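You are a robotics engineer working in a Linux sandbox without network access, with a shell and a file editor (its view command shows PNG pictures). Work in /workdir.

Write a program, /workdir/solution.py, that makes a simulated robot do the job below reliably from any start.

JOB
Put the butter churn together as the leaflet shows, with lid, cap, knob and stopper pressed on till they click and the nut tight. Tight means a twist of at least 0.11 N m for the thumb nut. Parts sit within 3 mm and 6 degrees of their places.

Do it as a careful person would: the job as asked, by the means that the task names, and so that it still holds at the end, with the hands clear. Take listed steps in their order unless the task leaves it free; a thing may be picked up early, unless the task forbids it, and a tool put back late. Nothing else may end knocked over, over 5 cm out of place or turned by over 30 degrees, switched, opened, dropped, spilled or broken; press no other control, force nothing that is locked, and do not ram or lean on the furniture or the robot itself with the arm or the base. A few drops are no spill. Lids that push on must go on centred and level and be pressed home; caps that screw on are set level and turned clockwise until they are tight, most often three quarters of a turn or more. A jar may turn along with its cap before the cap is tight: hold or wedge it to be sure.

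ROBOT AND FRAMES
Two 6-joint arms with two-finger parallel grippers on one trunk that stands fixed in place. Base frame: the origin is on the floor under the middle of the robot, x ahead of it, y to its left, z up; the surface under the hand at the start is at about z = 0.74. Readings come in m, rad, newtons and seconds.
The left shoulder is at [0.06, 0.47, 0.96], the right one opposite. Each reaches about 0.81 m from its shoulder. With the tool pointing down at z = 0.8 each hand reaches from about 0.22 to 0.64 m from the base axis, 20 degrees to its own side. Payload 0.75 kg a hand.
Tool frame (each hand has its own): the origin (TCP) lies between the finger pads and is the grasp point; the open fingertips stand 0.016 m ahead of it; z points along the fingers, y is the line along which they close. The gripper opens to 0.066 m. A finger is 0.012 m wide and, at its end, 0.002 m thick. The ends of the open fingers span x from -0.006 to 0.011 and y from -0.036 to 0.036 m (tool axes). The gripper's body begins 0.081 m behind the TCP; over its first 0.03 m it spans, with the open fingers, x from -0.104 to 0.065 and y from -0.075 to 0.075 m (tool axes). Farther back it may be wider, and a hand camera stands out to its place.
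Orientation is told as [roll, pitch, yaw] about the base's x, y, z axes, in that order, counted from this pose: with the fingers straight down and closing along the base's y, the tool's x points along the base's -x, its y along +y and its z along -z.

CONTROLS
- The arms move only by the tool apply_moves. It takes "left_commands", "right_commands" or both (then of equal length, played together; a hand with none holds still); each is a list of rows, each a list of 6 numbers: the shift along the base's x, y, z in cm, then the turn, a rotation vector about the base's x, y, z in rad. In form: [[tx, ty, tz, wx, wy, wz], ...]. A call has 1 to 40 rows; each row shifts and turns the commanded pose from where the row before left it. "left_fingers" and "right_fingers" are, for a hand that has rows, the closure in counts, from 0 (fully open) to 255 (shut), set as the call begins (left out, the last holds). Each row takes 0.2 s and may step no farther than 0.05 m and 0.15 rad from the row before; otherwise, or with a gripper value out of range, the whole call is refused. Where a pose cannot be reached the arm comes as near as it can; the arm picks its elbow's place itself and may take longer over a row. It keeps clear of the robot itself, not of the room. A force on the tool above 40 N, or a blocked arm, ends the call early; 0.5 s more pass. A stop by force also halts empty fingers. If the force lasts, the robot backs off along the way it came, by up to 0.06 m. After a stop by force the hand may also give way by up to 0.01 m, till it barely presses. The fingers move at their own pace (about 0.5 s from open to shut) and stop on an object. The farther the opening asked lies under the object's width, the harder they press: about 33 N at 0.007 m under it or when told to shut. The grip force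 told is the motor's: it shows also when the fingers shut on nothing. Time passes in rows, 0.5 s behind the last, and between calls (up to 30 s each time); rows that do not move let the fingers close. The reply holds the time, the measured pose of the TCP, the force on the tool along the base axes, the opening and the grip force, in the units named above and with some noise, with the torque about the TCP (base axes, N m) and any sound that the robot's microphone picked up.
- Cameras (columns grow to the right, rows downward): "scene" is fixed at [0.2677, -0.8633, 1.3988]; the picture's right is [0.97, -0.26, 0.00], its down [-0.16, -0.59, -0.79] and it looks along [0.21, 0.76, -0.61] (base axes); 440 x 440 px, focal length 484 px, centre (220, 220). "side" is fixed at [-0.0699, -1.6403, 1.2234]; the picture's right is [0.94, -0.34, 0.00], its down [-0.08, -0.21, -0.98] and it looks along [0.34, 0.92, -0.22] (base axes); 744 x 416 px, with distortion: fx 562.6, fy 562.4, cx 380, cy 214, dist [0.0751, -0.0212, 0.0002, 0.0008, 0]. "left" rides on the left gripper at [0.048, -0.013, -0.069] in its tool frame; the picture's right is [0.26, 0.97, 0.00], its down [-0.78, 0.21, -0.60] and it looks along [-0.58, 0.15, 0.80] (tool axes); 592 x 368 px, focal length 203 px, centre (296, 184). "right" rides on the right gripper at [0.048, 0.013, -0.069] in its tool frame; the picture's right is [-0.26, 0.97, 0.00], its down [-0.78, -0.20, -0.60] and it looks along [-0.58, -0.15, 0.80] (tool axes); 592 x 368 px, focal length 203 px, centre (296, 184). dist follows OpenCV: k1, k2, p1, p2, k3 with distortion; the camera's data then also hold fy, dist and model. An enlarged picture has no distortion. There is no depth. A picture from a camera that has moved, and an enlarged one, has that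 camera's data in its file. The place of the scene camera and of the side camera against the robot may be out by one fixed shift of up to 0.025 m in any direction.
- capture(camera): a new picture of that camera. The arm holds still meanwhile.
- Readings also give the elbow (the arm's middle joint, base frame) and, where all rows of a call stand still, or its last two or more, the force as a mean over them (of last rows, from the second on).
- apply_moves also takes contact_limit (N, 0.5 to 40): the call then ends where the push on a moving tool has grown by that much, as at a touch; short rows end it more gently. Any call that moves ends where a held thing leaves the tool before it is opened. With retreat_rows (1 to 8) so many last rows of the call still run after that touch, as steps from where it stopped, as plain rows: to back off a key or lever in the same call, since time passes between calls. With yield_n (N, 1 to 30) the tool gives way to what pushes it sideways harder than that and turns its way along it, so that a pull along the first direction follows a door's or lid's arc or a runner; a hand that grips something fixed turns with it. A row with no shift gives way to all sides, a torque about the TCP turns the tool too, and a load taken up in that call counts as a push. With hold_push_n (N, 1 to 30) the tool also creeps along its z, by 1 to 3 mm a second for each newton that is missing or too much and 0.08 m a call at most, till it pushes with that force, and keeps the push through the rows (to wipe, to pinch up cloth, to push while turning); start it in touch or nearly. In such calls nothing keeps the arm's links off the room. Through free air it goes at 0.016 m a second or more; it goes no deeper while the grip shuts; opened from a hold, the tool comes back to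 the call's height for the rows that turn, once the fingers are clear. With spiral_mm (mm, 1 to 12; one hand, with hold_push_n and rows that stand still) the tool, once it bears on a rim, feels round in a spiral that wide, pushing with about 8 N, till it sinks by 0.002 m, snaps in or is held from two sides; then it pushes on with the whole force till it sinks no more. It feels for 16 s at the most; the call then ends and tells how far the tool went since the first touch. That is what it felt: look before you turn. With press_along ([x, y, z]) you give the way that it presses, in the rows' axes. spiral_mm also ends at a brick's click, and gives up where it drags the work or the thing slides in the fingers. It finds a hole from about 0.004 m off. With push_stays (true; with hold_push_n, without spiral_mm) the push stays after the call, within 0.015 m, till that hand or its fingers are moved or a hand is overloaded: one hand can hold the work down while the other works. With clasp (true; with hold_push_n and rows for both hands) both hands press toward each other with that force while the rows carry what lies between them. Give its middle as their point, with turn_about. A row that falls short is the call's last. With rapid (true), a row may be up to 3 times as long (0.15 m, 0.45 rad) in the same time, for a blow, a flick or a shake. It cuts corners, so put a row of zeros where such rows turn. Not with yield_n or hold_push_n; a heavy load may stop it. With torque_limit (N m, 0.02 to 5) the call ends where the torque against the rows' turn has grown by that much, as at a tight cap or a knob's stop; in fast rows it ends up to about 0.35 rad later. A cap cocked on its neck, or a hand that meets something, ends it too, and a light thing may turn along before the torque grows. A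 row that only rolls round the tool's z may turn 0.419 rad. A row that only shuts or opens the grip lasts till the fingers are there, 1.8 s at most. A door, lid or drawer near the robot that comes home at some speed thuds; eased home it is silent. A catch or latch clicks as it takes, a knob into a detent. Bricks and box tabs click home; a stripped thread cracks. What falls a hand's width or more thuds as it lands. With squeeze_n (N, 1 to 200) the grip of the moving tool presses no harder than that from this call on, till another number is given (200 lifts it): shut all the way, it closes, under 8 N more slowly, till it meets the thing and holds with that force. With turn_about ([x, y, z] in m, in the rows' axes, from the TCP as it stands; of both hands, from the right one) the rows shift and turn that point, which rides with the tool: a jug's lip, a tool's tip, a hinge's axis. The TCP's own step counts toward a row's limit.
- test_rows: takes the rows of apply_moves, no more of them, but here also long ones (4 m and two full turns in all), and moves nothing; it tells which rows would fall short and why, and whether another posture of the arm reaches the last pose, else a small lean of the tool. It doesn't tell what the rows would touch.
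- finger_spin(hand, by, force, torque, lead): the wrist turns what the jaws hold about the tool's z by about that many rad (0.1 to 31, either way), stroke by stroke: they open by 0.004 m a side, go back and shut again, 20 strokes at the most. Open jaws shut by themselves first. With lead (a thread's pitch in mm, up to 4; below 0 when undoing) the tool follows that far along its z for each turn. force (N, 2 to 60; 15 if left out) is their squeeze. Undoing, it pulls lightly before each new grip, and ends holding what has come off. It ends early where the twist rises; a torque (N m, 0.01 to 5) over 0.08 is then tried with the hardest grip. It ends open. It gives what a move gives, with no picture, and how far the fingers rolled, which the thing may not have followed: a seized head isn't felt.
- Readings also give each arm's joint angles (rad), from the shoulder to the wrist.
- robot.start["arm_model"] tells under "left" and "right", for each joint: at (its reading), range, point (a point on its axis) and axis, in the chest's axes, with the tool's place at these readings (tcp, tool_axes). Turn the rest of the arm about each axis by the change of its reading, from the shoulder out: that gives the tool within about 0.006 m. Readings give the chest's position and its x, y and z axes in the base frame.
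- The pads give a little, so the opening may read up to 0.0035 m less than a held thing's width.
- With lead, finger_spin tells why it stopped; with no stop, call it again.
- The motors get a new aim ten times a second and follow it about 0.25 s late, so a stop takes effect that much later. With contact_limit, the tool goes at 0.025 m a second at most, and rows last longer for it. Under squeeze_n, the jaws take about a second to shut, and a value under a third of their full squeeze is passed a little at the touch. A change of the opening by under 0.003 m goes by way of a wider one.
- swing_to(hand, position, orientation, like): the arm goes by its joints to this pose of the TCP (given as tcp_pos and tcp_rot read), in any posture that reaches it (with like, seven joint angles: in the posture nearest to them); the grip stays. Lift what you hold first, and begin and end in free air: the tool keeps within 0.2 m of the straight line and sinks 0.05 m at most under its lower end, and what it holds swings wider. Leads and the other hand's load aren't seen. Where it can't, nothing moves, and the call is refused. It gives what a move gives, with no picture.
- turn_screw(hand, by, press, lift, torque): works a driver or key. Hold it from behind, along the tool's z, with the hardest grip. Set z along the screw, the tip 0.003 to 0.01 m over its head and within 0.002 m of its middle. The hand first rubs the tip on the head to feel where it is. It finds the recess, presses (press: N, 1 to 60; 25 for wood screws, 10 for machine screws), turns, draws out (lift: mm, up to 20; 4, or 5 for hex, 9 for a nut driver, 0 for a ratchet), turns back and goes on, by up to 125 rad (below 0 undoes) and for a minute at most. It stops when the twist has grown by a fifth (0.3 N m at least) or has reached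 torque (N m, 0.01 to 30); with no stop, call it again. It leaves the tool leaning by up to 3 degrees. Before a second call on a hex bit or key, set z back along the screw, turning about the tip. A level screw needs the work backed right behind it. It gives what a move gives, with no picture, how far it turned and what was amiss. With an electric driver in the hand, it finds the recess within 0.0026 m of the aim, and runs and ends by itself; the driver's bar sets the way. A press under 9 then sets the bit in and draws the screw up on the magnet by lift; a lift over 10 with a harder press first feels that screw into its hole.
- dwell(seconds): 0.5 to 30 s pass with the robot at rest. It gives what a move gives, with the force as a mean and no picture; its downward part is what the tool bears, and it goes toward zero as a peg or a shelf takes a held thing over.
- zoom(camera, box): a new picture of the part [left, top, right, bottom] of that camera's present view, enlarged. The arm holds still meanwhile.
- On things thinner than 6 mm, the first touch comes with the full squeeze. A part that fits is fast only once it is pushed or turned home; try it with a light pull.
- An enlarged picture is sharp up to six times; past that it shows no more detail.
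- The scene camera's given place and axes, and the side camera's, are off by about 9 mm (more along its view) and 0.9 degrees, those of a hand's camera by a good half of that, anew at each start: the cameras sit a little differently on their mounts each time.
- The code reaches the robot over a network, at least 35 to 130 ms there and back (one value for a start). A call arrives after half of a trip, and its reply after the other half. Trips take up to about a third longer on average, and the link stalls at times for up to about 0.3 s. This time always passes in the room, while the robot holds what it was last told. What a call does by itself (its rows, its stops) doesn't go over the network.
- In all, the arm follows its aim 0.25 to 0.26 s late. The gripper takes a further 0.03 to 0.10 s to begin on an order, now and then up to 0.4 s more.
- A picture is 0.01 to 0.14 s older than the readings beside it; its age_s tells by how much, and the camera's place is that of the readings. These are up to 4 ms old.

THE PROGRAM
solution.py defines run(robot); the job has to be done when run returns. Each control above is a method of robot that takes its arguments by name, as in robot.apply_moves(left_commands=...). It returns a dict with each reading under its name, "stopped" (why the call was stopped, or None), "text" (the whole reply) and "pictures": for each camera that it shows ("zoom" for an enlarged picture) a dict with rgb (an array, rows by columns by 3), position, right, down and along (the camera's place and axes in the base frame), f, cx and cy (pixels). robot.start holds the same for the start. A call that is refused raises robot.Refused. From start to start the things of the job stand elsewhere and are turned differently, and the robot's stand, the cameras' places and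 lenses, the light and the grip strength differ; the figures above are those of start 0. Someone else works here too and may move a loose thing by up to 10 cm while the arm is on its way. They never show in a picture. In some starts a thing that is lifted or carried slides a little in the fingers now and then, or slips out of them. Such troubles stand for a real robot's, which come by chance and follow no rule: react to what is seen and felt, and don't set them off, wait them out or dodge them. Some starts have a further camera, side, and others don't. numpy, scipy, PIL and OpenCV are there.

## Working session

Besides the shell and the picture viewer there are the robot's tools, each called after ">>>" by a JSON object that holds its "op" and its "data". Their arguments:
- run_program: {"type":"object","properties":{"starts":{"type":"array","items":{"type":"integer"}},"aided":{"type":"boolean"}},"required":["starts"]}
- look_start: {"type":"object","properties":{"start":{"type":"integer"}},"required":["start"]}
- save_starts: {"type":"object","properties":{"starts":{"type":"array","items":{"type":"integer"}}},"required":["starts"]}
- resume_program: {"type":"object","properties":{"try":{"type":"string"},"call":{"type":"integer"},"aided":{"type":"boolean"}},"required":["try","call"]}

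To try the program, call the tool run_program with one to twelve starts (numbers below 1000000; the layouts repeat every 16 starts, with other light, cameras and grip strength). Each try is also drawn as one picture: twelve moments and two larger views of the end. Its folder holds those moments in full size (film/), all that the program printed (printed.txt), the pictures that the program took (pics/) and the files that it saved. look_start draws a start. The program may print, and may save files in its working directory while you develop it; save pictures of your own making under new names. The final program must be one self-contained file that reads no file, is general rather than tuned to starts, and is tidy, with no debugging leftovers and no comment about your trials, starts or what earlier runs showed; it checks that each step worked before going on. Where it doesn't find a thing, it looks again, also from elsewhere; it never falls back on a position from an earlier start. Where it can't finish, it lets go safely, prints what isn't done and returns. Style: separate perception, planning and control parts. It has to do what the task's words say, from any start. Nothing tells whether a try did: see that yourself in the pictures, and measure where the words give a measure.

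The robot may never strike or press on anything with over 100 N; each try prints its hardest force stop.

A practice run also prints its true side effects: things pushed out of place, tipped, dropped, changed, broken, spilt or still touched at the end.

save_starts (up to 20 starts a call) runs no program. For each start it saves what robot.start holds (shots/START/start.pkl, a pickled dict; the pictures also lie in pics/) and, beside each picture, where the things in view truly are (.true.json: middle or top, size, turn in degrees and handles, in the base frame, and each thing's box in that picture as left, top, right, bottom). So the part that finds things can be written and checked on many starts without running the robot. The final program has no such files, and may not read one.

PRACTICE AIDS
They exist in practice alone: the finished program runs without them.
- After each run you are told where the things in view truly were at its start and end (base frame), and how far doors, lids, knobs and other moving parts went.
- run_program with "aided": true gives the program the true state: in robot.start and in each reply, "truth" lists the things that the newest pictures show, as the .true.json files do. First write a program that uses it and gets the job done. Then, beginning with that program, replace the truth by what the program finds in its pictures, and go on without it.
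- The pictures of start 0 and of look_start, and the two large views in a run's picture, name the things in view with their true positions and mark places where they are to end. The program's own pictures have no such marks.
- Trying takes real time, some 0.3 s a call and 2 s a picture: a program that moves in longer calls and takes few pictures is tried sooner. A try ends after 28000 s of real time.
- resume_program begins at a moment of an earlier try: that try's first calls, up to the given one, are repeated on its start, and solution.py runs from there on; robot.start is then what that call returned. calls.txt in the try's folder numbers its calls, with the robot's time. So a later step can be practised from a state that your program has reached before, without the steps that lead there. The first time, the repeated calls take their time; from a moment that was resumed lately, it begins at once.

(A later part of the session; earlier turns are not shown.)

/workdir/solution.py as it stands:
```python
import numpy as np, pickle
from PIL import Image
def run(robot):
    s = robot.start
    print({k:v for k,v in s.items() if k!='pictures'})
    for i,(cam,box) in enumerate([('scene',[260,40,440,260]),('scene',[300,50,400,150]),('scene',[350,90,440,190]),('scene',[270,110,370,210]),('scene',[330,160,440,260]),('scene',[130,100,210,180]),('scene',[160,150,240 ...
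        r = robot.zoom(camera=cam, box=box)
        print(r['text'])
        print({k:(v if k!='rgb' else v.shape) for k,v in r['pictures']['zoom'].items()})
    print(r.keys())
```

View /workdir/tmp/a.png

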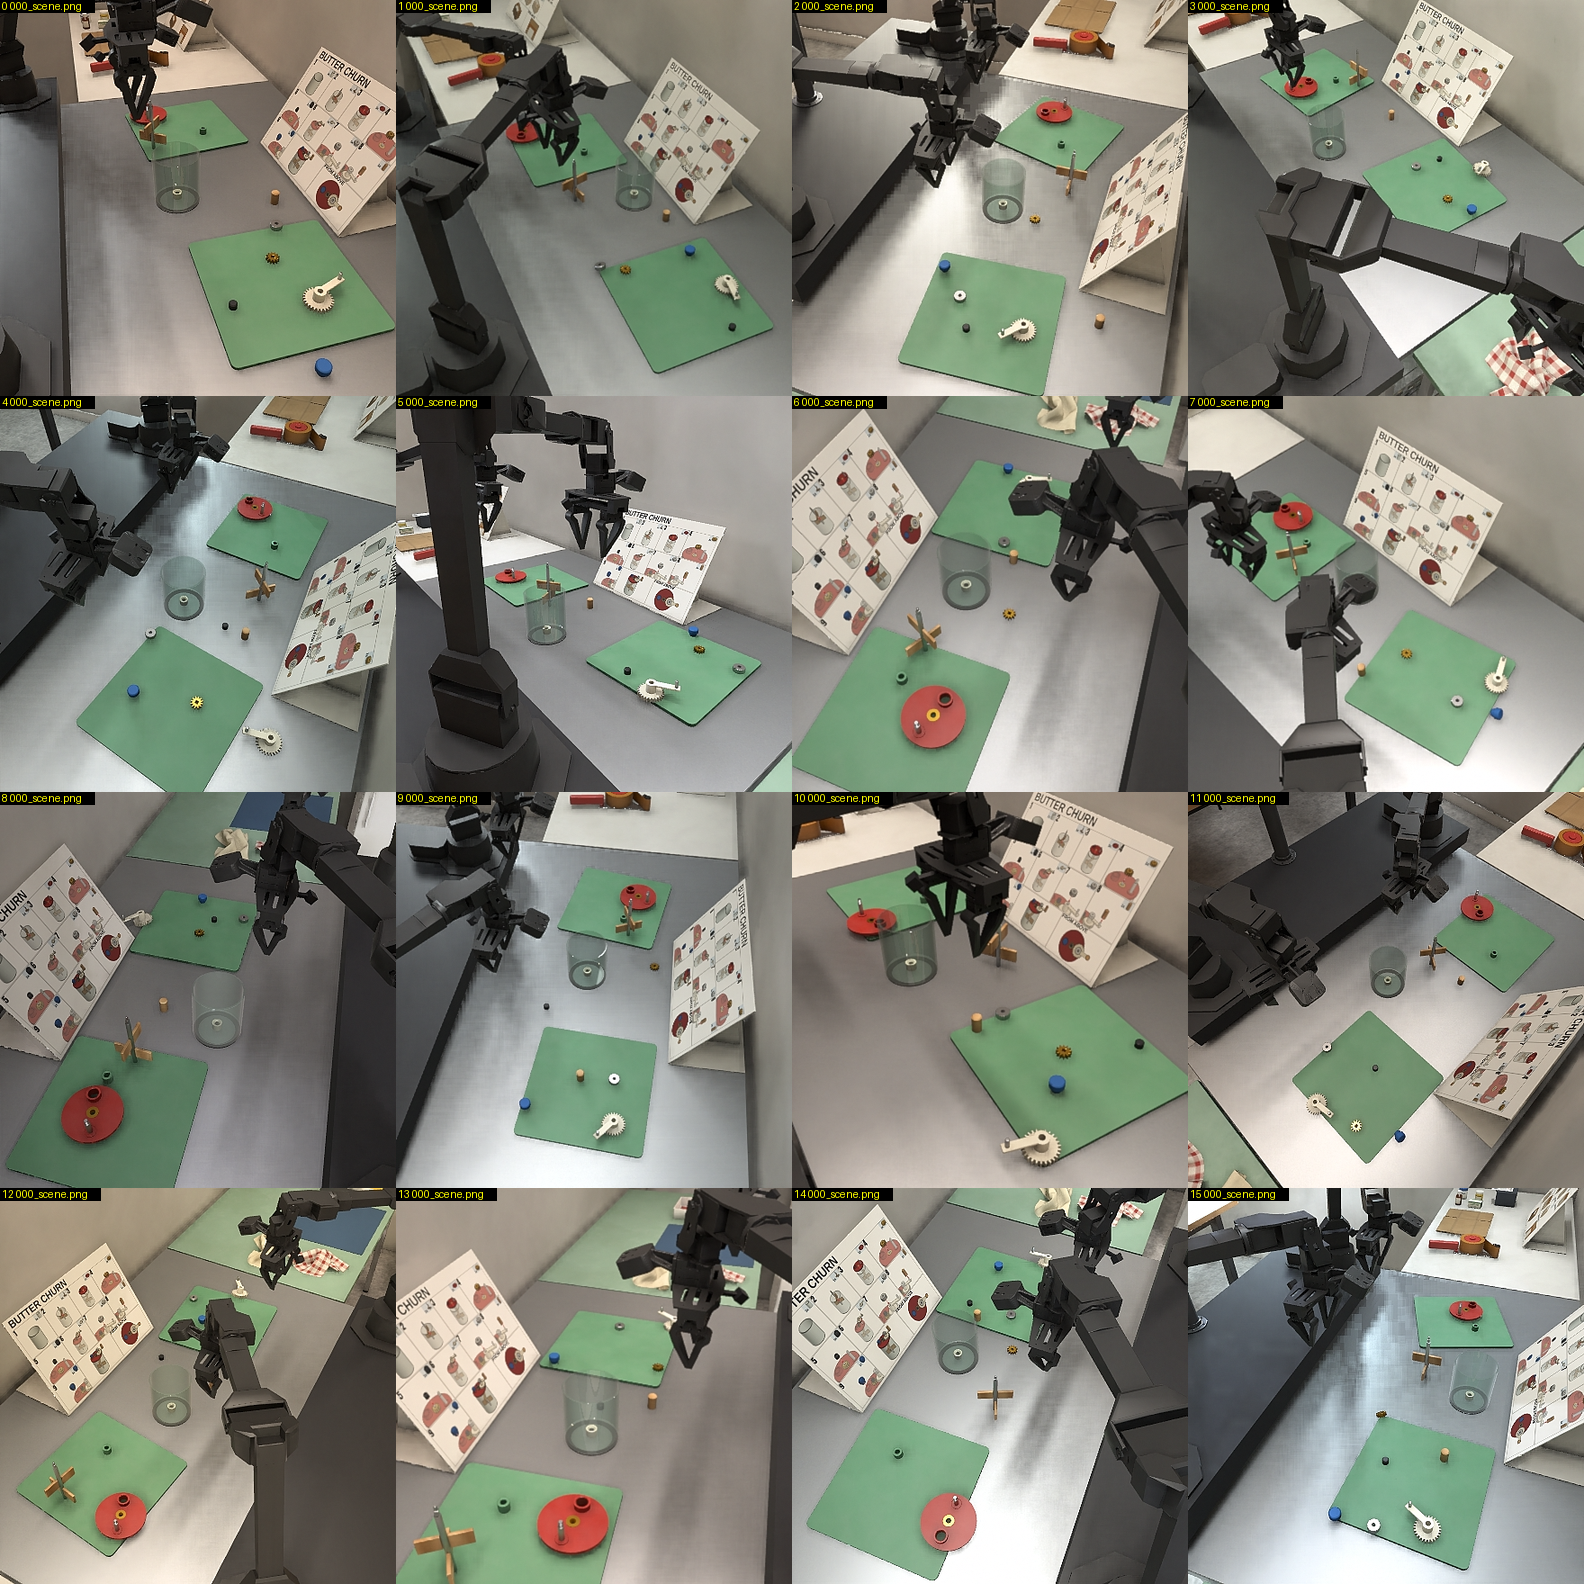

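```bash
cd /workdir; python3 - <<'EOF'
import json,glob,pickle,numpy as np
for s in range(16):
    th={}
    for f in glob.glob(f'shots/{s}/pics/*.true.json'):
        for t in json.load(open(f))['things']:
            th[(t['name'],tuple(t.get('centre',t.get('top',[]))))]=t
    st=pickle.load(open(f'shots/{s}/start.pkl','rb'))
    print(s, st['left_tcp_pos'], st['right_tcp_pos'], st['pictures']['scene']['position'], st['pictures']['scene']['f'], st['pictures']['side']['position'])
    out=[]
    for k,t in th.items():
        if 'size' not in t: out.append(str({a:b for a,b in t.items() if a!='box'})); continue
        if t['name']=='parts board': continue
        out.append(f"{t['name'].split()[-1]} {t['centre'][0]:.2f},{t['centre'][1]:.2f},{t['foot_top_z'][0]:.3f}"+(f" T{t['tilt']}" if t['tilt'] else ''))
    print('    ','; '.join(out))
EOF
```

```text
0 [0.3496, 0.0549, 0.9926] [0.3321, -0.2538, 1.1139] [ 0.2677 -0.8633  1.3988] 483.9 [-0.0699 -1.6403  1.2234]
     jar 0.44,-0.02,0.740; paddle 0.42,0.21,0.748; gear 0.58,-0.28,0.748; wheel 0.63,-0.40,0.748; lid 0.44,0.41,0.748; cap 0.46,-0.37,0.748; nut 0.62,-0.19,0.748; knob 0.66,-0.10,0.740; stopper 0.56,-0.53,0.740
1 [0.3499, 0.0524, 0.9917] [0.3307, -0.2562, 1.1104] [ 0.0463 -1.0595  1.7463] 586.9 [ 0.2235 -1.0241  1.0804]
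     jar 0.62,-0.09,0.740; paddle 0.47,-0.03,0.740; gear 0.47,-0.33,0.748; wheel 0.66,-0.49,0.748; lid 0.44,0.33,0.748; cap 0.61,-0.57,0.748; nut 0.42,-0.29,0.738 T23; knob 0.66,-0.21,0.740; stopper 0.64,-0.35,0.748
2 [0.3531, 0.0281, 1.0259] [0.4345, -0.395, 1.0525] [ 0.7721 -1.0751  1.715 ] 578.6 [ 0.0741 -0.8657  1.1985]
     jar 0.48,-0.15,0.740; paddle 0.62,-0.03,0.740; gear 0.57,-0.16,0.740; wheel 0.63,-0.50,0.748; lid 0.49,0.31,0.748; cap 0.53,-0.53,0.748; nut 0.48,-0.46,0.748; knob 0.79,-0.42,0.740; stopper 0.42,-0.40,0.748
3 [0.3306, 0.1275, 0.9938] [0.3032, -0.7399, 1.0279] [-0.0054 -0.7677  1.6318] 452.0 [0.1982 0.823  1.1867]
     jar 0.40,0.08,0.740; paddle 0.64,0.29,0.748; gear 0.56,-0.29,0.748; wheel 0.71,-0.27,0.738 T12; lid 0.46,0.39,0.748; cap 0.64,-0.16,0.748; nut 0.56,-0.15,0.748; knob 0.64,0.09,0.740; stopper 0.59,-0.36,0.748; {'name': 'checked cloth', 'centre': [0.387, -0.745, 0.754], 'corners': [[0.347, -0.666, 0.741], [0.277, -0.776, 0.741], [0.503, -0.792, 0.741], [0.473, -0.686, 0.762]], 'top_z': 0.794}; {'name': 'muslin', 'centre': [0.575, -0.717, 0.755], 'corners': [[0.501, -0.615, 0.754], [0.538, -0.783, 0.755], [0.654, -0.813, 0.741], [0.609, -0.618, 0.742]], 'top_z': 0.791}
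4 [0.3476, 0.0654, 0.992] [0.3926, -0.3423, 1.0562] [ 0.7236 -0.6528  1.5595] 415.4 [ 0.2033 -0.8686  1.118 ]
     jar 0.44,-0.09,0.740; paddle 0.61,0.01,0.740; gear 0.59,-0.34,0.748; wheel 0.74,-0.35,0.740; lid 0.48,0.36,0.748; cap 0.57,-0.12,0.740; nut 0.41,-0.22,0.748; knob 0.62,-0.12,0.740; stopper 0.45,-0.37,0.748
5 [0.2895, 0.0228, 1.0477] [0.3866, -0.2857, 1.0435] [-0.0478 -0.8156  1.2343] 397.3 [0.2418 0.8511 1.2796]
     jar 0.40,-0.07,0.740; paddle 0.51,0.09,0.740; gear 0.64,-0.39,0.748; wheel 0.43,-0.43,0.748; lid 0.52,0.37,0.748; cap 0.44,-0.34,0.748; nut 0.64,-0.49,0.748; knob 0.60,-0.00,0.740; stopper 0.69,-0.33,0.748
6 [0.3398, 0.1008, 1.0191] [0.3566, -0.2187, 1.0667] [0.3226 0.5443 1.5605] 512.6 [ 0.1554 -0.8566  1.0946]
     jar 0.57,-0.01,0.740; paddle 0.59,0.16,0.748; gear 0.46,0.02,0.740; wheel 0.54,-0.39,0.748; lid 0.51,0.28,0.748; cap 0.37,-0.46,0.740; nut 0.54,-0.17,0.748; knob 0.50,-0.13,0.740; stopper 0.62,-0.42,0.748
7 [0.3312, 0.1257, 1.0348] [0.3225, -0.1463, 1.0206] [ 0.0357 -0.6067  1.8925] 604.4 [-0.0492 -1.0313  1.2343]
     jar 0.61,0.10,0.740; paddle 0.53,0.27,0.748; gear 0.55,-0.14,0.748; wheel 0.65,-0.33,0.748; lid 0.65,0.42,0.748; cap 0.39,-0.02,0.740; nut 0.53,-0.30,0.748; knob 0.43,-0.09,0.748; stopper 0.57,-0.39,0.731 T64
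8 [0.3412, 0.0952, 1.0217] [0.3517, -0.2268, 1.0773] [0.2982 0.6831 1.506 ] 472.4 [ 0.2095 -0.7246  1.2651]
     jar 0.43,0.10,0.740; paddle 0.57,0.24,0.748; gear 0.56,-0.20,0.748; wheel 0.75,-0.21,0.732 T13; lid 0.60,0.38,0.748; cap 0.53,-0.27,0.748; nut 0.45,-0.30,0.748; knob 0.56,0.08,0.740; stopper 0.59,-0.35,0.748
9 [0.3004, 0.1881, 1.1167] [0.3382, -0.1054, 1.0465] [ 0.6347 -0.7831  1.8743] 561.1 [ 0.2056 -0.7962  1.0939]
     jar 0.49,0.11,0.740; paddle 0.59,0.28,0.748; gear 0.68,0.17,0.740; wheel 0.61,-0.34,0.748; lid 0.60,0.44,0.748; cap 0.40,-0.02,0.740; nut 0.61,-0.21,0.748; knob 0.53,-0.22,0.748; stopper 0.41,-0.31,0.748
10 [0.3409, 0.0966, 1.0414] [0.4499, -0.3069, 1.017] [ 0.1883 -0.7757  1.3623] 535.4 [-0.2434 -1.4064  1.4983]
     jar 0.50,0.01,0.740; paddle 0.66,-0.07,0.740; gear 0.61,-0.35,0.748; wheel 0.45,-0.48,0.748; lid 0.50,0.22,0.748; cap 0.73,-0.41,0.748; nut 0.58,-0.22,0.748; knob 0.52,-0.22,0.748; stopper 0.55,-0.41,0.748
11 [0.353, 0.0236, 0.9915] [0.4016, -0.3709, 1.0742] [ 0.7807 -0.467   1.6986] 382.1 [ 0.1869 -0.8603  1.2822]
     jar 0.40,-0.08,0.740; paddle 0.45,0.07,0.740; gear 0.64,-0.44,0.748; wheel 0.54,-0.48,0.748; lid 0.41,0.36,0.748; cap 0.57,-0.30,0.748; nut 0.43,-0.36,0.748; knob 0.56,0.09,0.740; stopper 0.73,-0.38,0.732 T64
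12 [0.3423, 0.0889, 0.9927] [0.3431, -0.2394, 1.0675] [0.026  0.8071 1.8311] 566.1 [ 0.2286 -0.9655  1.259 ]
     jar 0.50,0.04,0.740; paddle 0.59,0.39,0.748; gear 0.46,-0.39,0.748; wheel 0.57,-0.54,0.733 T12; lid 0.44,0.37,0.748; cap 0.64,-0.13,0.740; nut 0.68,-0.42,0.748; knob 0.45,-0.10,0.740; stopper 0.60,-0.33,0.748
13 [0.3385, 0.1049, 1.0388] [0.3093, -0.1727, 1.1022] [0.2839 0.7135 1.4112] 540.1 [ 0.1672 -0.8392  1.2819]
     jar 0.52,0.01,0.740; paddle 0.62,0.37,0.748; gear 0.44,-0.26,0.748; wheel 0.45,-0.47,0.748; lid 0.47,0.24,0.748; cap 0.53,-0.08,0.740; nut 0.58,-0.42,0.748; knob 0.42,-0.12,0.740; stopper 0.69,-0.21,0.748
14 [0.3357, 0.1125, 0.9933] [0.3349, -0.1136, 0.9934] [0.2528 0.5904 1.6231] 456.6 [0.0309 0.8123 1.1164]
     jar 0.59,0.03,0.740; paddle 0.44,0.14,0.740; gear 0.47,-0.05,0.740; wheel 0.51,-0.40,0.740 T14; lid 0.41,0.42,0.748; cap 0.64,-0.15,0.748; nut 0.51,-0.15,0.748; knob 0.59,-0.10,0.748; stopper 0.62,-0.31,0.748
15 [0.3267, 0.137, 1.0472] [0.3133, -0.1653, 1.0514] [ 0.6217 -0.6707  1.4759] 420.0 [ 0.1058 -1.0976  1.3307]
     jar 0.62,0.05,0.740; paddle 0.49,0.10,0.740; gear 0.41,-0.08,0.738 T31; wheel 0.59,-0.34,0.748; lid 0.54,0.47,0.748; cap 0.47,-0.22,0.748; nut 0.50,-0.38,0.748; knob 0.60,-0.17,0.748; stopper 0.42,-0.38,0.748
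```

>>> {"op": "look_start", "data": {"start": 3}}

```text
time: 0.0
left_tcp_pos: [0.3306, 0.1275, 0.9938]
left_tcp_rot: [0.009, 0.007, -0.002]
left_contact_force: [0.2, -1.3, 0.5]
left_moment: [0.02, -0.04, -0.05]
left_grip_width: 0.066
left_grip_force: 0.0
left_joint angles: [0.902, 0.283, 0.0, 1.414, 0.0, 1.456, 0.901]
left_elbow: [0.1476, 0.3559, 1.2306]
right_tcp_pos: [0.3032, -0.7399, 1.0279]
right_tcp_rot: [0.024, 0.024, -0.002]
right_contact_force: [0.1, -0.2, 0.0]
right_moment: [0.02, 0.01, -0.02]
right_grip_width: 0.0662
right_grip_force: 0.1
right_joint angles: [-0.836, 0.042, 0.0, 1.628, -0.002, 1.508, -0.836]
right_elbow: [0.1074, -0.5224, 1.2592]
chest position: [-0.0, 0.0002, 0.9602]
chest axes: [[1.0, 0.0, 0.0], [0.0, 1.0, 0.0], [0.0, 0.0, 1.0]]
pictures: runs/003_start3/pics/000_scene.png, runs/003_start3/pics/000_right.png, runs/003_start3/pics/000_left.png, runs/003_start3/pics/000_side.png
```

View /workdir/runs/003_start3/pics/000_side.png

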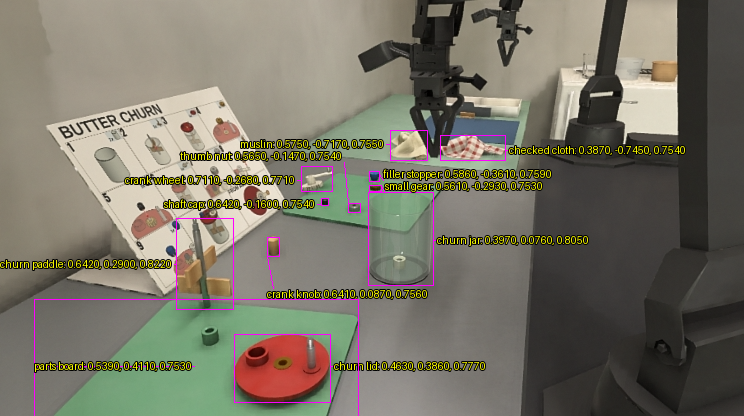

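View /workdir/runs/002_start0/film.png

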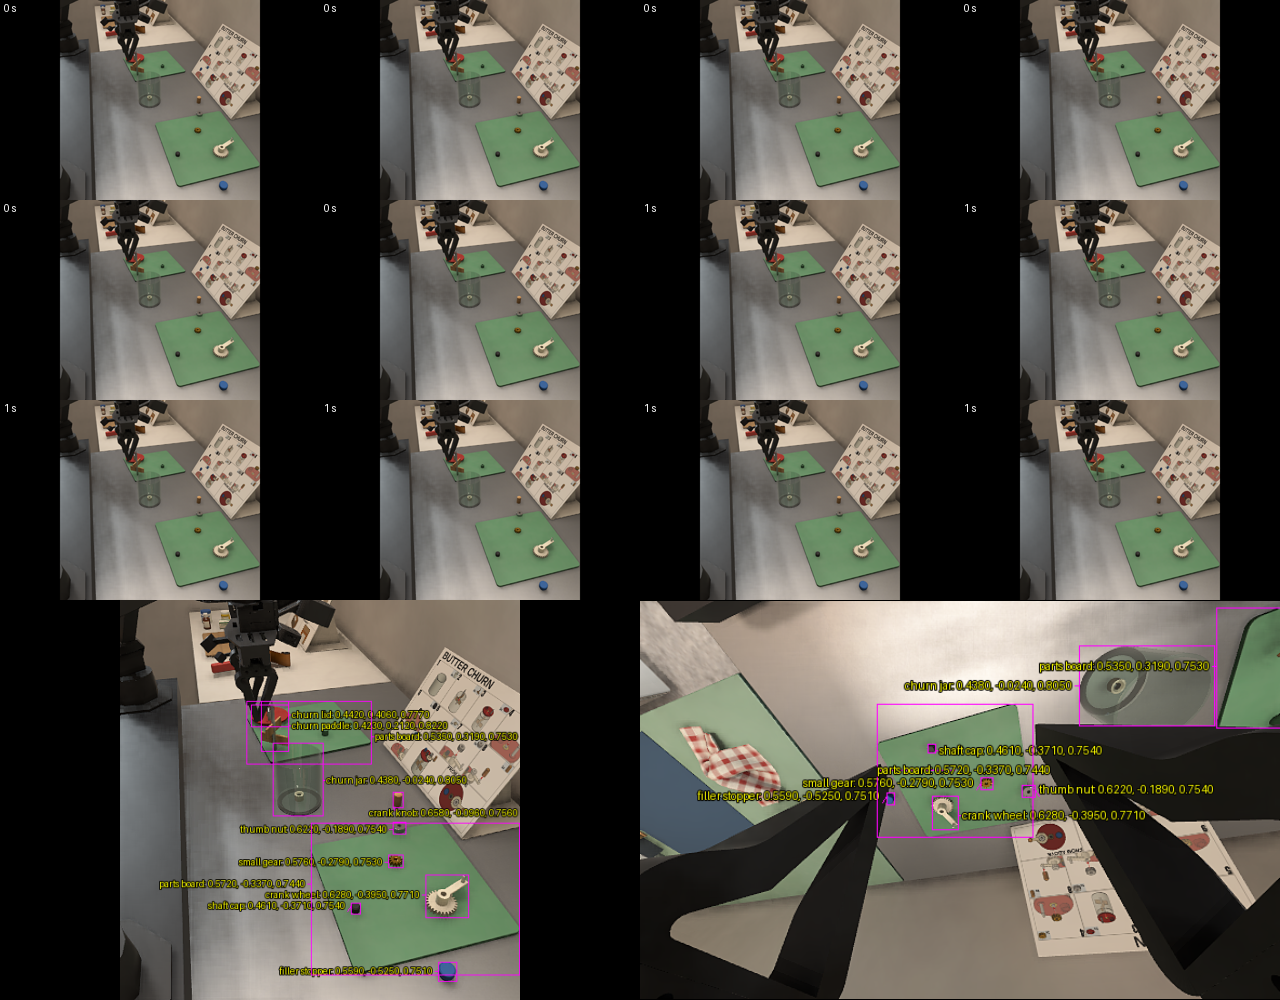

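```bash
cd /workdir; mkdir -p src; cat > src/base0.py <<'EOF'
import numpy as np, pickle, time, os
from scipy.spatial.transform import Rotation as Rot
R0 = np.diag([-1., 1., -1.])
def rv(v): return Rot.from_rotvec(v).as_matrix()
def logR(R): return Rot.from_matrix(R).as_rotvec()
def rpy(r): return Rot.from_euler('xyz', r).as_matrix() @ R0
def toolR(yaw, tilt=0., roll=0.):
    return rv([0,0,yaw]) @ rv([0,-tilt,0]) @ R0 @ rv([0,0,roll])
SH = {'left':np.array([.06,.47,.96]), 'right':np.array([.06,-.47,.96])}
def bearing(h,p): return np.arctan2(p[1]-SH[h][1], p[0]-SH[h][0])
class Arm:
    def __init__(s, robot, h, log):
        s.r, s.h, s.log = robot, h, log
        s.take(robot.start); s.cp, s.cR = s.p.copy(), s.R.copy()
    def take(s, r):
        h=s.h
        if h+'_tcp_pos' not in r: return r
        s.p=np.array(r[h+'_tcp_pos']); s.R=rpy(r[h+'_tcp_rot']); s.q=np.array(r[h+'_joint angles']); s.F=np.array(r[h+'_contact_force']); s.w=r[h+'_grip_width']; s.last=r
        return r
    def rows(s, rows, fingers=None, **kw):
        if fingers is not None: kw[s.h+'_fingers']=fingers
        kw[s.h+'_commands']=[list(map(float,x)) for x in rows]
        r=s.r.apply_moves(**kw)
        for x in rows:
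            s.cp=s.cp+np.array(x[:3])/100; s.cR=rv(x[3:])@s.cR
        return s.take(r)
    def cmd(s,p,R=None,step=.03,rstep=.12,extra=0,**kw):
        R=s.cR if R is None else R
        d=np.array(p)-s.cp; w=logR(R@s.cR.T)
        n=int(max(1,np.ceil(np.linalg.norm(d)/step),np.ceil(np.linalg.norm(w)/rstep)))
        return s.rows([np.r_[d*100/n,w/n]]*n+[np.zeros(6)]*extra,**kw)
    def show(s,t=''):
        print(t,s.h,'t',s.last['time'],'cmd',s.cp.round(4),'err mm',((s.p-s.cp)*1e3).round(1),'deg',np.degrees(logR(s.R@s.cR.T)).round(2),'F',s.F,'w',s.w,'q',s.q,s.last['stopped'])
def zoom_at(robot, cam, pic, P, k):
    v=np.array(P)-pic['position']; z=v@pic['along']
    u=pic['cx']+pic['f']*(v@pic['right'])/z; w=pic['cy']+pic['f']*(v@pic['down'])/z
    H,W=pic['rgb'].shape[:2]; a,b=W/k/2,H/k/2
    u=np.clip(u,a,W-a); w=np.clip(w,b,H-b)
    return robot.zoom(camera=cam, box=[int(u-a),int(w-b),int(u+a),int(w+b)])
EOF
cat > exp1.py <<'EOF'
def run(robot):
    np.set_printoptions(suppress=True, linewidth=200)
    log=[]
    A=Arm(robot,'right',log); L=Arm(robot,'left',log)
    t0=time.time()
    r=A.cmd([.45,-.38,.98],toolR(0.2,0.3)); A.show(); print(r['text']); print(r.keys(), r['pictures'].keys() if 'pictures' in r else None, time.time()-t0)
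    for i in range(2):
        A.rows([np.zeros(6)]*2); A.show('still')
    for ax in range(3):
        for sg in (1,-1):
            for i in range(8):
                d=np.zeros(6); d[ax]=.1*sg
                A.rows([d]); A.show(f'ax{ax} {sg}')
    print(time.time()-t0)
    r=robot.capture(camera='right'); print(r['text'], r.keys(), time.time()-t0)
    r=robot.dwell(seconds=1); print(r['text'])
    r=robot.test_rows(right_commands=[[30,0,0,0,0,0]]); print(r['text'])
    print(os.getcwd(), os.listdir('.'), os.path.exists('/workdir/src'))
EOF
cat src/base0.py exp1.py > solution.py
```

```text
(no output)
```

>>> {"op": "run_program", "data": {"starts": [0], "aided": true}}

```text
start 0: the program ran to its end; ended at 42 s after 54 calls; force stops 0; side effects: none; picture: runs/004_start0/film.png
truly, at the start (base frame, m): churn jar middle [0.438, -0.024, 0.805], turned 177.0 degrees; churn paddle middle [0.423, 0.212, 0.822], turned 142.0 degrees; small gear middle [0.576, -0.279, 0.753], turned -115.0 degrees; crank wheel middle [0.628, -0.395, 0.771], turned 19.0 degrees; churn lid middle [0.442, 0.406, 0.777], turned -101.0 degrees; shaft cap middle [0.461, -0.371, 0.754], turned 146.0 degrees; thumb nut middle [0.622, -0.189, 0.754], turned 154.0 degrees; crank knob middle [0.658, -0.096, 0.756], turned -125.0 degrees; filler stopper middle [0.559, -0.525, 0.751], turned -61.0 degrees; parts board middle [0.535, 0.319, 0.753], turned -84.0 degrees; parts board middle [0.572, -0.337, 0.744], turned -90.0 degrees
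truly, at the end (base frame, m): churn jar middle [0.438, -0.024, 0.805], turned 177.0 degrees; churn paddle middle [0.423, 0.212, 0.822], turned 142.0 degrees; small gear middle [0.576, -0.279, 0.753], turned -115.0 degrees; crank wheel middle [0.628, -0.395, 0.771], turned 19.0 degrees; churn lid middle [0.442, 0.406, 0.777], turned -101.0 degrees; shaft cap middle [0.461, -0.371, 0.754], turned 146.0 degrees; thumb nut middle [0.622, -0.189, 0.754], turned 154.0 degrees; crank knob middle [0.658, -0.096, 0.756], turned -125.0 degrees; filler stopper middle [0.559, -0.525, 0.751], turned -61.0 degrees; parts board middle [0.572, -0.337, 0.744], turned -90.0 degrees; parts board middle [0.535, 0.319, 0.753], turned -84.0 degrees
   0.987] err mm [-3.6 -1.7 -9.5] deg [ 0.35  1.59 -0.03] F [-1.4 -0.2 -6.4] w 0.066 q [ 0.222 -0.01   0.     1.888  0.005  0.99   0.021] None
ax2 -1 right t 35.6 cmd [ 0.45  -0.38   0.986] err mm [-3.4 -1.7 -8.2] deg [ 0.38  1.48 -0.03] F [ 1.5  0.2 -4. ] w 0.066 q [ 0.222 -0.01   0.     1.888  0.005  0.99   0.021] None
ax2 -1 right t 36.4 cmd [ 0.45  -0.38   0.985] err mm [-3.3 -1.6 -7. ] deg [ 0.38  1.48 -0.03] F [ 1.5 -0.2 -3.3] w 0.066 q [ 0.222 -0.01   0.     1.888  0.005  0.99   0.021] None
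ax2 -1 right t 37.1 cmd [ 0.45  -0.38   0.984] err mm [-2.4 -1.5 -5.9] deg [ 0.41  1.31 -0.03] F [ 5.   1.  -0.8] w 0.066 q [ 0.222 -0.01   0.     1.887  0.005  0.986  0.021] None
ax2 -1 right t 37.9 cmd [ 0.45  -0.38   0.983] err mm [-2.3 -1.4 -4.8] deg [ 0.43  1.2  -0.09] F [5.9 0.9 0.1] w 0.066 q [ 0.222 -0.01   0.     1.888  0.005  0.986  0.021] None
ax2 -1 right t 38.6 cmd [ 0.45  -0.38   0.982] err mm [-1.6 -1.2 -3.4] deg [ 0.49  0.92 -0.09] F [10.4  1.8  2.3] w 0.066 q [ 0.222 -0.01   0.     1.888  0.005  0.981  0.021] None
ax2 -1 right t 39.4 cmd [ 0.45  -0.38   0.981] err mm [-1.2 -1.1 -2.4] deg [ 0.51  0.8  -0.03] F [8.2 2.  3. ] w 0.066 q [ 0.222 -0.012  0.     1.888  0.005  0.977  0.021] None
ax2 -1 right t 40.1 cmd [ 0.45 -0.38  0.98] err mm [-1.1 -1.2 -1.4] deg [ 0.53  0.69 -0.03] F [8.8 2.3 3.8] w 0.066 q [ 0.222 -0.012  0.     1.89   0.005  0.974  0.021] None
31.084911346435547
taken dict_keys(['stopped', 'text', 'taken', 'truth', 'pictures']) 31.848060131072998
time: 41.7
left_tcp_pos: [0.35, 0.0548, 0.9931]
left_tcp_rot: [0.009, 0.009, -0.002]
left_contact_force: [-0.5, 0.6, -0.6]
left_mean force: [-0.61, 0.86, -0.12]
left_moment: [0.01, -0.03, 0.02]
left_grip_width: 0.066
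left_grip_force: 0.0
left_joint angles: [0.96, 0.559, 0.0, 0.981, 0.003, 1.616, 0.958]
left_elbow: [0.1788, 0.2995, 1.1823]
right_tcp_pos: [0.4487, -0.3813, 0.9783]
right_tcp_rot: [0.012, -0.29, 0.196]
right_contact_force: [7.3, 2.0, 1.8]
right_mean force: [8.29, 2.44, 3.24]
right_moment: [-0.1, 0.34, -0.05]
right_grip_width: 0.066
right_grip_force: 0.1
right_joint angles: [0.222, -0.012, 0.0, 1.89, 0.007, 0.974, 0.021]
right_elbow: [0.1143, -0.4589, 1.2605]
chest position: [0.0001, -0.0, 0.96]
chest axes: [[1.0, 0.0, 0.0], [0.0, 1.0, 0.0], [0.0, 0.0, 1.0]]
right hand would fall short: row 1 (row 1: the arm is stretched; short by 0.068 m and 0.0 rad; no clear posture reaches the last pose from here)
/workdir/runs/004_start0 ['.link', 'solution.py', 'printed.txt', 'pics'] True
```

```bash
cd /workdir; cut -c1-200 runs/004_start0/printed.txt | head -66; ls runs/004_start0/pics | head -20; head -5 runs/004_start0/calls.txt
```

```text
 right t 2.2 cmd [ 0.45 -0.38  0.98] err mm [-2.2  1.4  5. ] deg [ 0.67 -0.27  0.07] F [1.9 0.4 6.5] w 0.066 q [ 0.23  -0.028  0.     1.89   0.     0.974  0.031] None
time: 2.2
left_tcp_pos: [0.3496, 0.055, 0.9925]
left_tcp_rot: [0.01, 0.009, -0.002]
left_contact_force: [2.4, -3.2, 1.0]
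left_moment: [0.04, -0.05, 0.02]
left_grip_width: 0.066
left_grip_force: 0.1
left_joint angles: [0.962, 0.557, 0.0, 0.986, 0.002, 1.614, 0.958]
left_elbow: [0.1788, 0.2995, 1.1823]
right_tcp_pos: [0.4478, -0.3786, 0.985]
right_tcp_rot: [0.011, -0.307, 0.198]
right_contact_force: [1.9, 0.4, 6.5]
right_moment: [-0.12, 0.25, 0.02]
right_grip_width: 0.066
right_grip_force: 0.1
right_joint angles: [0.23, -0.028, 0.0, 1.89, 0.0, 0.974, 0.031]
right_elbow: [0.1109, -0.459, 1.2639]
right joints allow a turn about the tool's z of: [2.967, -2.967]
chest position: [0.0001, -0.0, 0.96]
chest axes: [[1.0, 0.0, 0.0], [0.0, 1.0, 0.0], [0.0, 0.0, 1.0]]
dict_keys(['stopped', 'text', 'time', 'left_tcp_pos', 'left_tcp_rot', 'left_contact_force', 'left_moment', 'left_grip_width', 'left_grip_force', 'left_joint angles', 'left_elbow', 'right_tcp_pos', 'ri
still right t 3.1 cmd [ 0.45 -0.38  0.98] err mm [-1.6  0.8  4.1] deg [ 0.74 -0.38  0.09] F [1.2 1.3 5.8] w 0.066 q [ 0.229 -0.028  0.     1.894  0.003  0.969  0.028] None
still right t 4.1 cmd [ 0.45 -0.38  0.98] err mm [-1.8  0.7  3.8] deg [ 0.72 -0.26 -0.02] F [1.3 1.6 4.3] w 0.066 q [ 0.229 -0.028  0.     1.894  0.003  0.969  0.028] None
ax0 1 right t 4.8 cmd [ 0.451 -0.38   0.98 ] err mm [-2.8  0.6  2.8] deg [ 0.7  -0.15  0.03] F [-2.3  0.6  3.5] w 0.066 q [ 0.227 -0.026  0.     1.894  0.003  0.969  0.026] None
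ax0 1 right t 5.6 cmd [ 0.452 -0.38   0.98 ] err mm [-3.4 -0.2  2.2] deg [ 0.74 -0.08 -0.01] F [-6.5 -0.3 -0.3] w 0.066 q [ 0.225 -0.024  0.     1.894  0.005  0.969  0.024] None
ax0 1 right t 6.3 cmd [ 0.453 -0.38   0.98 ] err mm [-4.3 -0.3  2.2] deg [ 0.74 -0.08 -0.01] F [-6.  -0.5 -0.2] w 0.066 q [ 0.225 -0.024  0.     1.894  0.005  0.969  0.024] None
ax0 1 right t 7.1 cmd [ 0.454 -0.38   0.98 ] err mm [-4.8 -0.9 -0.2] deg [ 0.63  0.19 -0.03] F [-11.1  -1.6  -4.8] w 0.066 q [ 0.223 -0.016  0.     1.892  0.005  0.969  0.021] None
ax0 1 right t 7.8 cmd [ 0.455 -0.38   0.98 ] err mm [-4.7 -1.8 -0.1] deg [ 0.63  0.19 -0.03] F [-12.   -1.5  -3.5] w 0.066 q [ 0.22  -0.014  0.     1.89   0.007  0.969  0.019] None
ax0 1 right t 8.6 cmd [ 0.456 -0.38   0.98 ] err mm [-5.5 -1.8  0.1] deg [ 0.63  0.19 -0.03] F [-11.1  -1.7  -2.7] w 0.066 q [ 0.22  -0.014  0.     1.888  0.007  0.969  0.019] None
ax0 1 right t 9.3 cmd [ 0.457 -0.38   0.98 ] err mm [-5.1 -1.4  0. ] deg [ 0.63  0.19 -0.03] F [-11.9  -1.8  -5.1] w 0.066 q [ 0.22  -0.009  0.     1.883  0.007  0.969  0.019] None
ax0 1 right t 10.1 cmd [ 0.458 -0.38   0.98 ] err mm [-4.3 -1.1 -0.1] deg [ 0.64  0.13 -0.03] F [-12.   -2.1  -4.7] w 0.066 q [ 0.22  -0.005  0.     1.878  0.007  0.969  0.019] None
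ax0 -1 right t 10.8 cmd [ 0.457 -0.38   0.98 ] err mm [-3.1 -1.1  0.1] deg [ 0.64  0.13 -0.03] F [-8.6 -0.9 -2.8] w 0.066 q [ 0.22  -0.003  0.     1.878  0.007  0.969  0.019] None
ax0 -1 right t 11.6 cmd [ 0.456 -0.38   0.98 ] err mm [-1.9 -1.4  0.1] deg [ 0.64  0.13 -0.03] F [-2.9 -0.3  0.4] w 0.066 q [ 0.218 -0.003  0.     1.878  0.007  0.969  0.017] None
ax0 -1 right t 12.3 cmd [ 0.455 -0.38   0.98 ] err mm [-1.  -1.5  0.1] deg [ 0.64  0.13 -0.03] F [2.  2.1 2.6] w 0.066 q [ 0.218 -0.003  0.     1.878  0.007  0.969  0.017] None
ax0 -1 right t 13.1 cmd [ 0.454 -0.38   0.98 ] err mm [-0.2 -1.5 -0.2] deg [ 0.63  0.19 -0.03] F [5.1 1.9 2.5] w 0.066 q [ 0.218 -0.003  0.     1.878  0.007  0.969  0.017] None
ax0 -1 right t 13.8 cmd [ 0.453 -0.38   0.98 ] err mm [-0.  -1.8 -1. ] deg [ 0.66  0.31 -0.07] F [7.2 1.  3.3] w 0.066 q [ 0.218 -0.003  0.     1.881  0.007  0.969  0.017] None
ax0 -1 right t 14.6 cmd [ 0.452 -0.38   0.98 ] err mm [ 0.2 -1.9 -1.8] deg [ 0.59  0.41 -0.03] F [7.9 1.7 1.9] w 0.066 q [ 0.218 -0.003  0.     1.883  0.007  0.969  0.017] None
ax0 -1 right t 15.3 cmd [ 0.451 -0.38   0.98 ] err mm [-0.4 -2.1 -3.7] deg [ 0.52  0.75 -0.09] F [10.4  1.8  2.4] w 0.066 q [ 0.218 -0.005  0.     1.888  0.007  0.969  0.017] None
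ax0 -1 right t 16.1 cmd [ 0.45 -0.38  0.98] err mm [-0.2 -1.6 -4.5] deg [ 0.49  0.92 -0.09] F [11.7  2.3  1.1] w 0.066 q [ 0.22  -0.005  0.     1.892  0.007  0.969  0.019] None
ax1 1 right t 16.9 cmd [ 0.45  -0.379  0.98 ] err mm [-0.6 -2.4 -4.8] deg [ 0.48  0.97 -0.09] F [11.2  1.7  0.8] w 0.066 q [ 0.22  -0.005  0.     1.894  0.007  0.969  0.019] None
ax1 1 right t 17.6 cmd [ 0.45  -0.378  0.98 ] err mm [-1.2 -1.9 -5.1] deg [0.57 1.05 0.  ] F [10.3  2.2  1.1] w 0.066 q [ 0.225 -0.005  0.     1.894  0.007  0.969  0.024] None
ax1 1 right t 18.4 cmd [ 0.45  -0.377  0.98 ] err mm [-1.9 -1.7 -5.5] deg [0.57 1.05 0.  ] F [ 7.8  0.8 -0.2] w 0.066 q [ 0.229 -0.005  0.     1.894  0.005  0.969  0.028] None
ax1 1 right t 19.1 cmd [ 0.45  -0.376  0.98 ] err mm [-2.  -1.3 -5.4] deg [0.57 1.05 0.  ] F [7.4 1.  0.5] w 0.066 q [ 0.234 -0.005  0.     1.895  0.003  0.969  0.031] None
ax1 1 right t 19.9 cmd [ 0.45  -0.375  0.98 ] err mm [-2.1 -2.3 -5.5] deg [0.58 0.99 0.06] F [7.5 0.6 0.6] w 0.066 q [ 0.234 -0.005  0.     1.895  0.003  0.969  0.031] None
ax1 1 right t 20.6 cmd [ 0.45  -0.374  0.98 ] err mm [-2.3 -2.4 -5.3] deg [0.58 0.99 0.06] F [ 2.2 -0.2 -2.6] w 0.066 q [ 0.236 -0.007  0.     1.895  0.003  0.969  0.035] None
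ax1 1 right t 21.4 cmd [ 0.45  -0.373  0.98 ] err mm [-2.9 -1.8 -5.2] deg [0.58 0.99 0.  ] F [ 2.1 -1.2 -1. ] w 0.066 q [ 0.241 -0.007  0.     1.895  0.002  0.969  0.042] None
ax1 1 right t 22.1 cmd [ 0.45  -0.372  0.98 ] err mm [-3.  -1.9 -5.1] deg [0.58 0.99 0.  ] F [ 3.5  1.1 -1. ] w 0.066 q [ 0.243 -0.007  0.     1.895  0.     0.969  0.044] None
ax1 -1 right t 22.9 cmd [ 0.45  -0.373  0.98 ] err mm [-3.  -0.9 -5. ] deg [0.6  0.94 0.  ] F [ 2.9 -0.5 -1.5] w 0.066 q [ 0.243 -0.007  0.     1.895  0.     0.969  0.045] None
ax1 -1 right t 23.6 cmd [ 0.45  -0.374  0.98 ] err mm [-3.   0.1 -4.9] deg [0.6  0.94 0.  ] F [ 3.   1.7 -1.7] w 0.066 q [ 0.243 -0.007  0.     1.895  0.     0.969  0.044] None
ax1 -1 right t 24.4 cmd [ 0.45  -0.375  0.98 ] err mm [-2.7  0.1 -4.6] deg [ 0.49  0.92 -0.03] F [ 4.5  0.8 -0.6] w 0.066 q [ 0.241 -0.007  0.     1.895  0.     0.969  0.042] None
ax1 -1 right t 25.1 cmd [ 0.45  -0.376  0.98 ] err mm [-2.5 -0.2 -4.7] deg [0.49 0.92 0.03] F [4.3 2.2 0.4] w 0.066 q [ 0.237 -0.007  0.     1.895  0.     0.969  0.038] None
ax1 -1 right t 25.9 cmd [ 0.45  -0.377  0.98 ] err mm [-2.3 -0.3 -4.9] deg [ 0.38  0.89 -0.01] F [ 4.3  1.4 -0.2] w 0.066 q [ 0.236 -0.007  0.     1.895  0.     0.969  0.035] None
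ax1 -1 right t 26.6 cmd [ 0.45  -0.378  0.98 ] err mm [-1.9  0.2 -4.6] deg [0.49 0.92 0.03] F [7.  2.9 0. ] w 0.066 q [ 0.232 -0.007  0.     1.895  0.002  0.969  0.031] None
ax1 -1 right t 27.4 cmd [ 0.45  -0.379  0.98 ] err mm [-2.1  0.5 -4.8] deg [0.49 0.92 0.03] F [7.5 2.9 0. ] w 0.066 q [ 0.23  -0.007  0.     1.895  0.003  0.969  0.03 ] None
ax1 -1 right t 28.1 cmd [ 0.45 -0.38  0.98] err mm [-1.6 -0.6 -4.8] deg [ 0.49  0.92 -0.09] F [6.5 3.  0.4] w 0.066 q [ 0.225 -0.007  0.     1.895  0.005  0.969  0.023] None
ax2 1 right t 28.9 cmd [ 0.45  -0.38   0.981] err mm [-1.7 -0.6 -5.8] deg [ 0.49  0.92 -0.09] F [ 7.1  2.  -0.2] w 0.066 q [ 0.223 -0.009  0.     1.895  0.005  0.969  0.023] None
ax2 1 right t 29.6 cmd [ 0.45  -0.38   0.982] err mm [-1.5 -1.3 -6.5] deg [ 0.49  0.92 -0.09] F [ 6.4  1.5 -1.4] w 0.066 q [ 0.222 -0.009  0.     1.895  0.005  0.969  0.021] None
ax2 1 right t 30.4 cmd [ 0.45  -0.38   0.983] err mm [-2.7 -1.7 -8. ] deg [ 0.43  1.2  -0.03] F [ 2.3  0.5 -4.8] w 0.066 q [ 0.222 -0.009  0.     1.895  0.005  0.974  0.021] None
ax2 1 right t 31.1 cmd [ 0.45  -0.38   0.984] err mm [-3.  -1.8 -8.9] deg [ 0.41  1.31 -0.03] F [ 3.6  0.9 -5.5] w 0.066 q [ 0.222 -0.009  0.     1.895  0.005  0.977  0.021] None
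ax2 1 right t 31.9 cmd [ 0.45  -0.38   0.985] err mm [-3.5 -1.9 -9.7] deg [ 0.38  1.48 -0.03] F [-0.1 -0.1 -7.5] w 0.066 q [ 0.222 -0.009  0.     1.895  0.005  0.981  0.021] None
ax2 1 right t 32.6 cmd [ 0.45  -0.38   0.986] err mm [ -3.7  -2.  -10.2] deg [ 0.35  1.59 -0.03] F [-1.1 -0.1 -7.9] w 0.066 q [ 0.222 -0.009  0.     1.894  0.005  0.984  0.021] None
ax2 1 right t 33.4 cmd [ 0.45  -0.38   0.987] err mm [ -3.6  -1.8 -10.6] deg [ 0.35  1.59 -0.03] F [-1.5  0.  -7.4] w 0.066 q [ 0.222 -0.01   0.     1.892  0.005  0.986  0.021] None
ax2 1 right t 34.1 cmd [ 0.45  -0.38   0.988] err mm [ -3.7  -1.8 -11.3] deg [ 0.35  1.59 -0.03] F [-1.9  1.  -8.1] w 0.066 q [ 0.222 -0.01   0.     1.89   0.005  0.988  0.021] None
ax2 -1 right t 34.9 cmd [ 0.45  -0.38   0.987] err mm [-3.6 -1.7 -9.5] deg [ 0.35  1.59 -0.03] F [-1.4 -0.2 -6.4] w 0.066 q [ 0.222 -0.01   0.     1.888  0.005  0.99   0.021] None
ax2 -1 right t 35.6 cmd [ 0.45  -0.38   0.986] err mm [-3.4 -1.7 -8.2] deg [ 0.38  1.48 -0.03] F [ 1.5  0.2 -4. ] w 0.066 q [ 0.222 -0.01   0.     1.888  0.005  0.99   0.021] None
000_left.json
000_left.png
000_right.json
000_right.png
000_scene.json
000_scene.png
000_side.json
000_side.png
059_right.json
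059_right.png
1 2.2 s apply_moves
2 3.1 s apply_moves
3 4.1 s apply_moves
4 4.8 s apply_moves
5 5.6 s apply_moves
```

```bash
cd /workdir; cat > exp2.py <<'EOF'
def run(robot):
    np.set_printoptions(suppress=True, linewidth=200)
    s=robot.start; out=[]
    for cam in ('scene','side'):
        for t in s['truth']:
            if t['name'] in ('parts board','muslin','checked cloth'): continue
            pic=s['pictures'][cam]
            d=np.linalg.norm(np.array(t['centre'])-pic['position'])
            k=min(6, pic['rgb'].shape[0]/(max(t['size'])*1.35*pic['f']/d))
            r=zoom_at(robot,cam,pic,t['centre'],k)
            out.append((cam,t,r['pictures']['zoom']))
    pickle.dump(out,open('zooms.pkl','wb'))
EOF
cat src/base0.py exp2.py > solution.py
```

```text
(no output)
```

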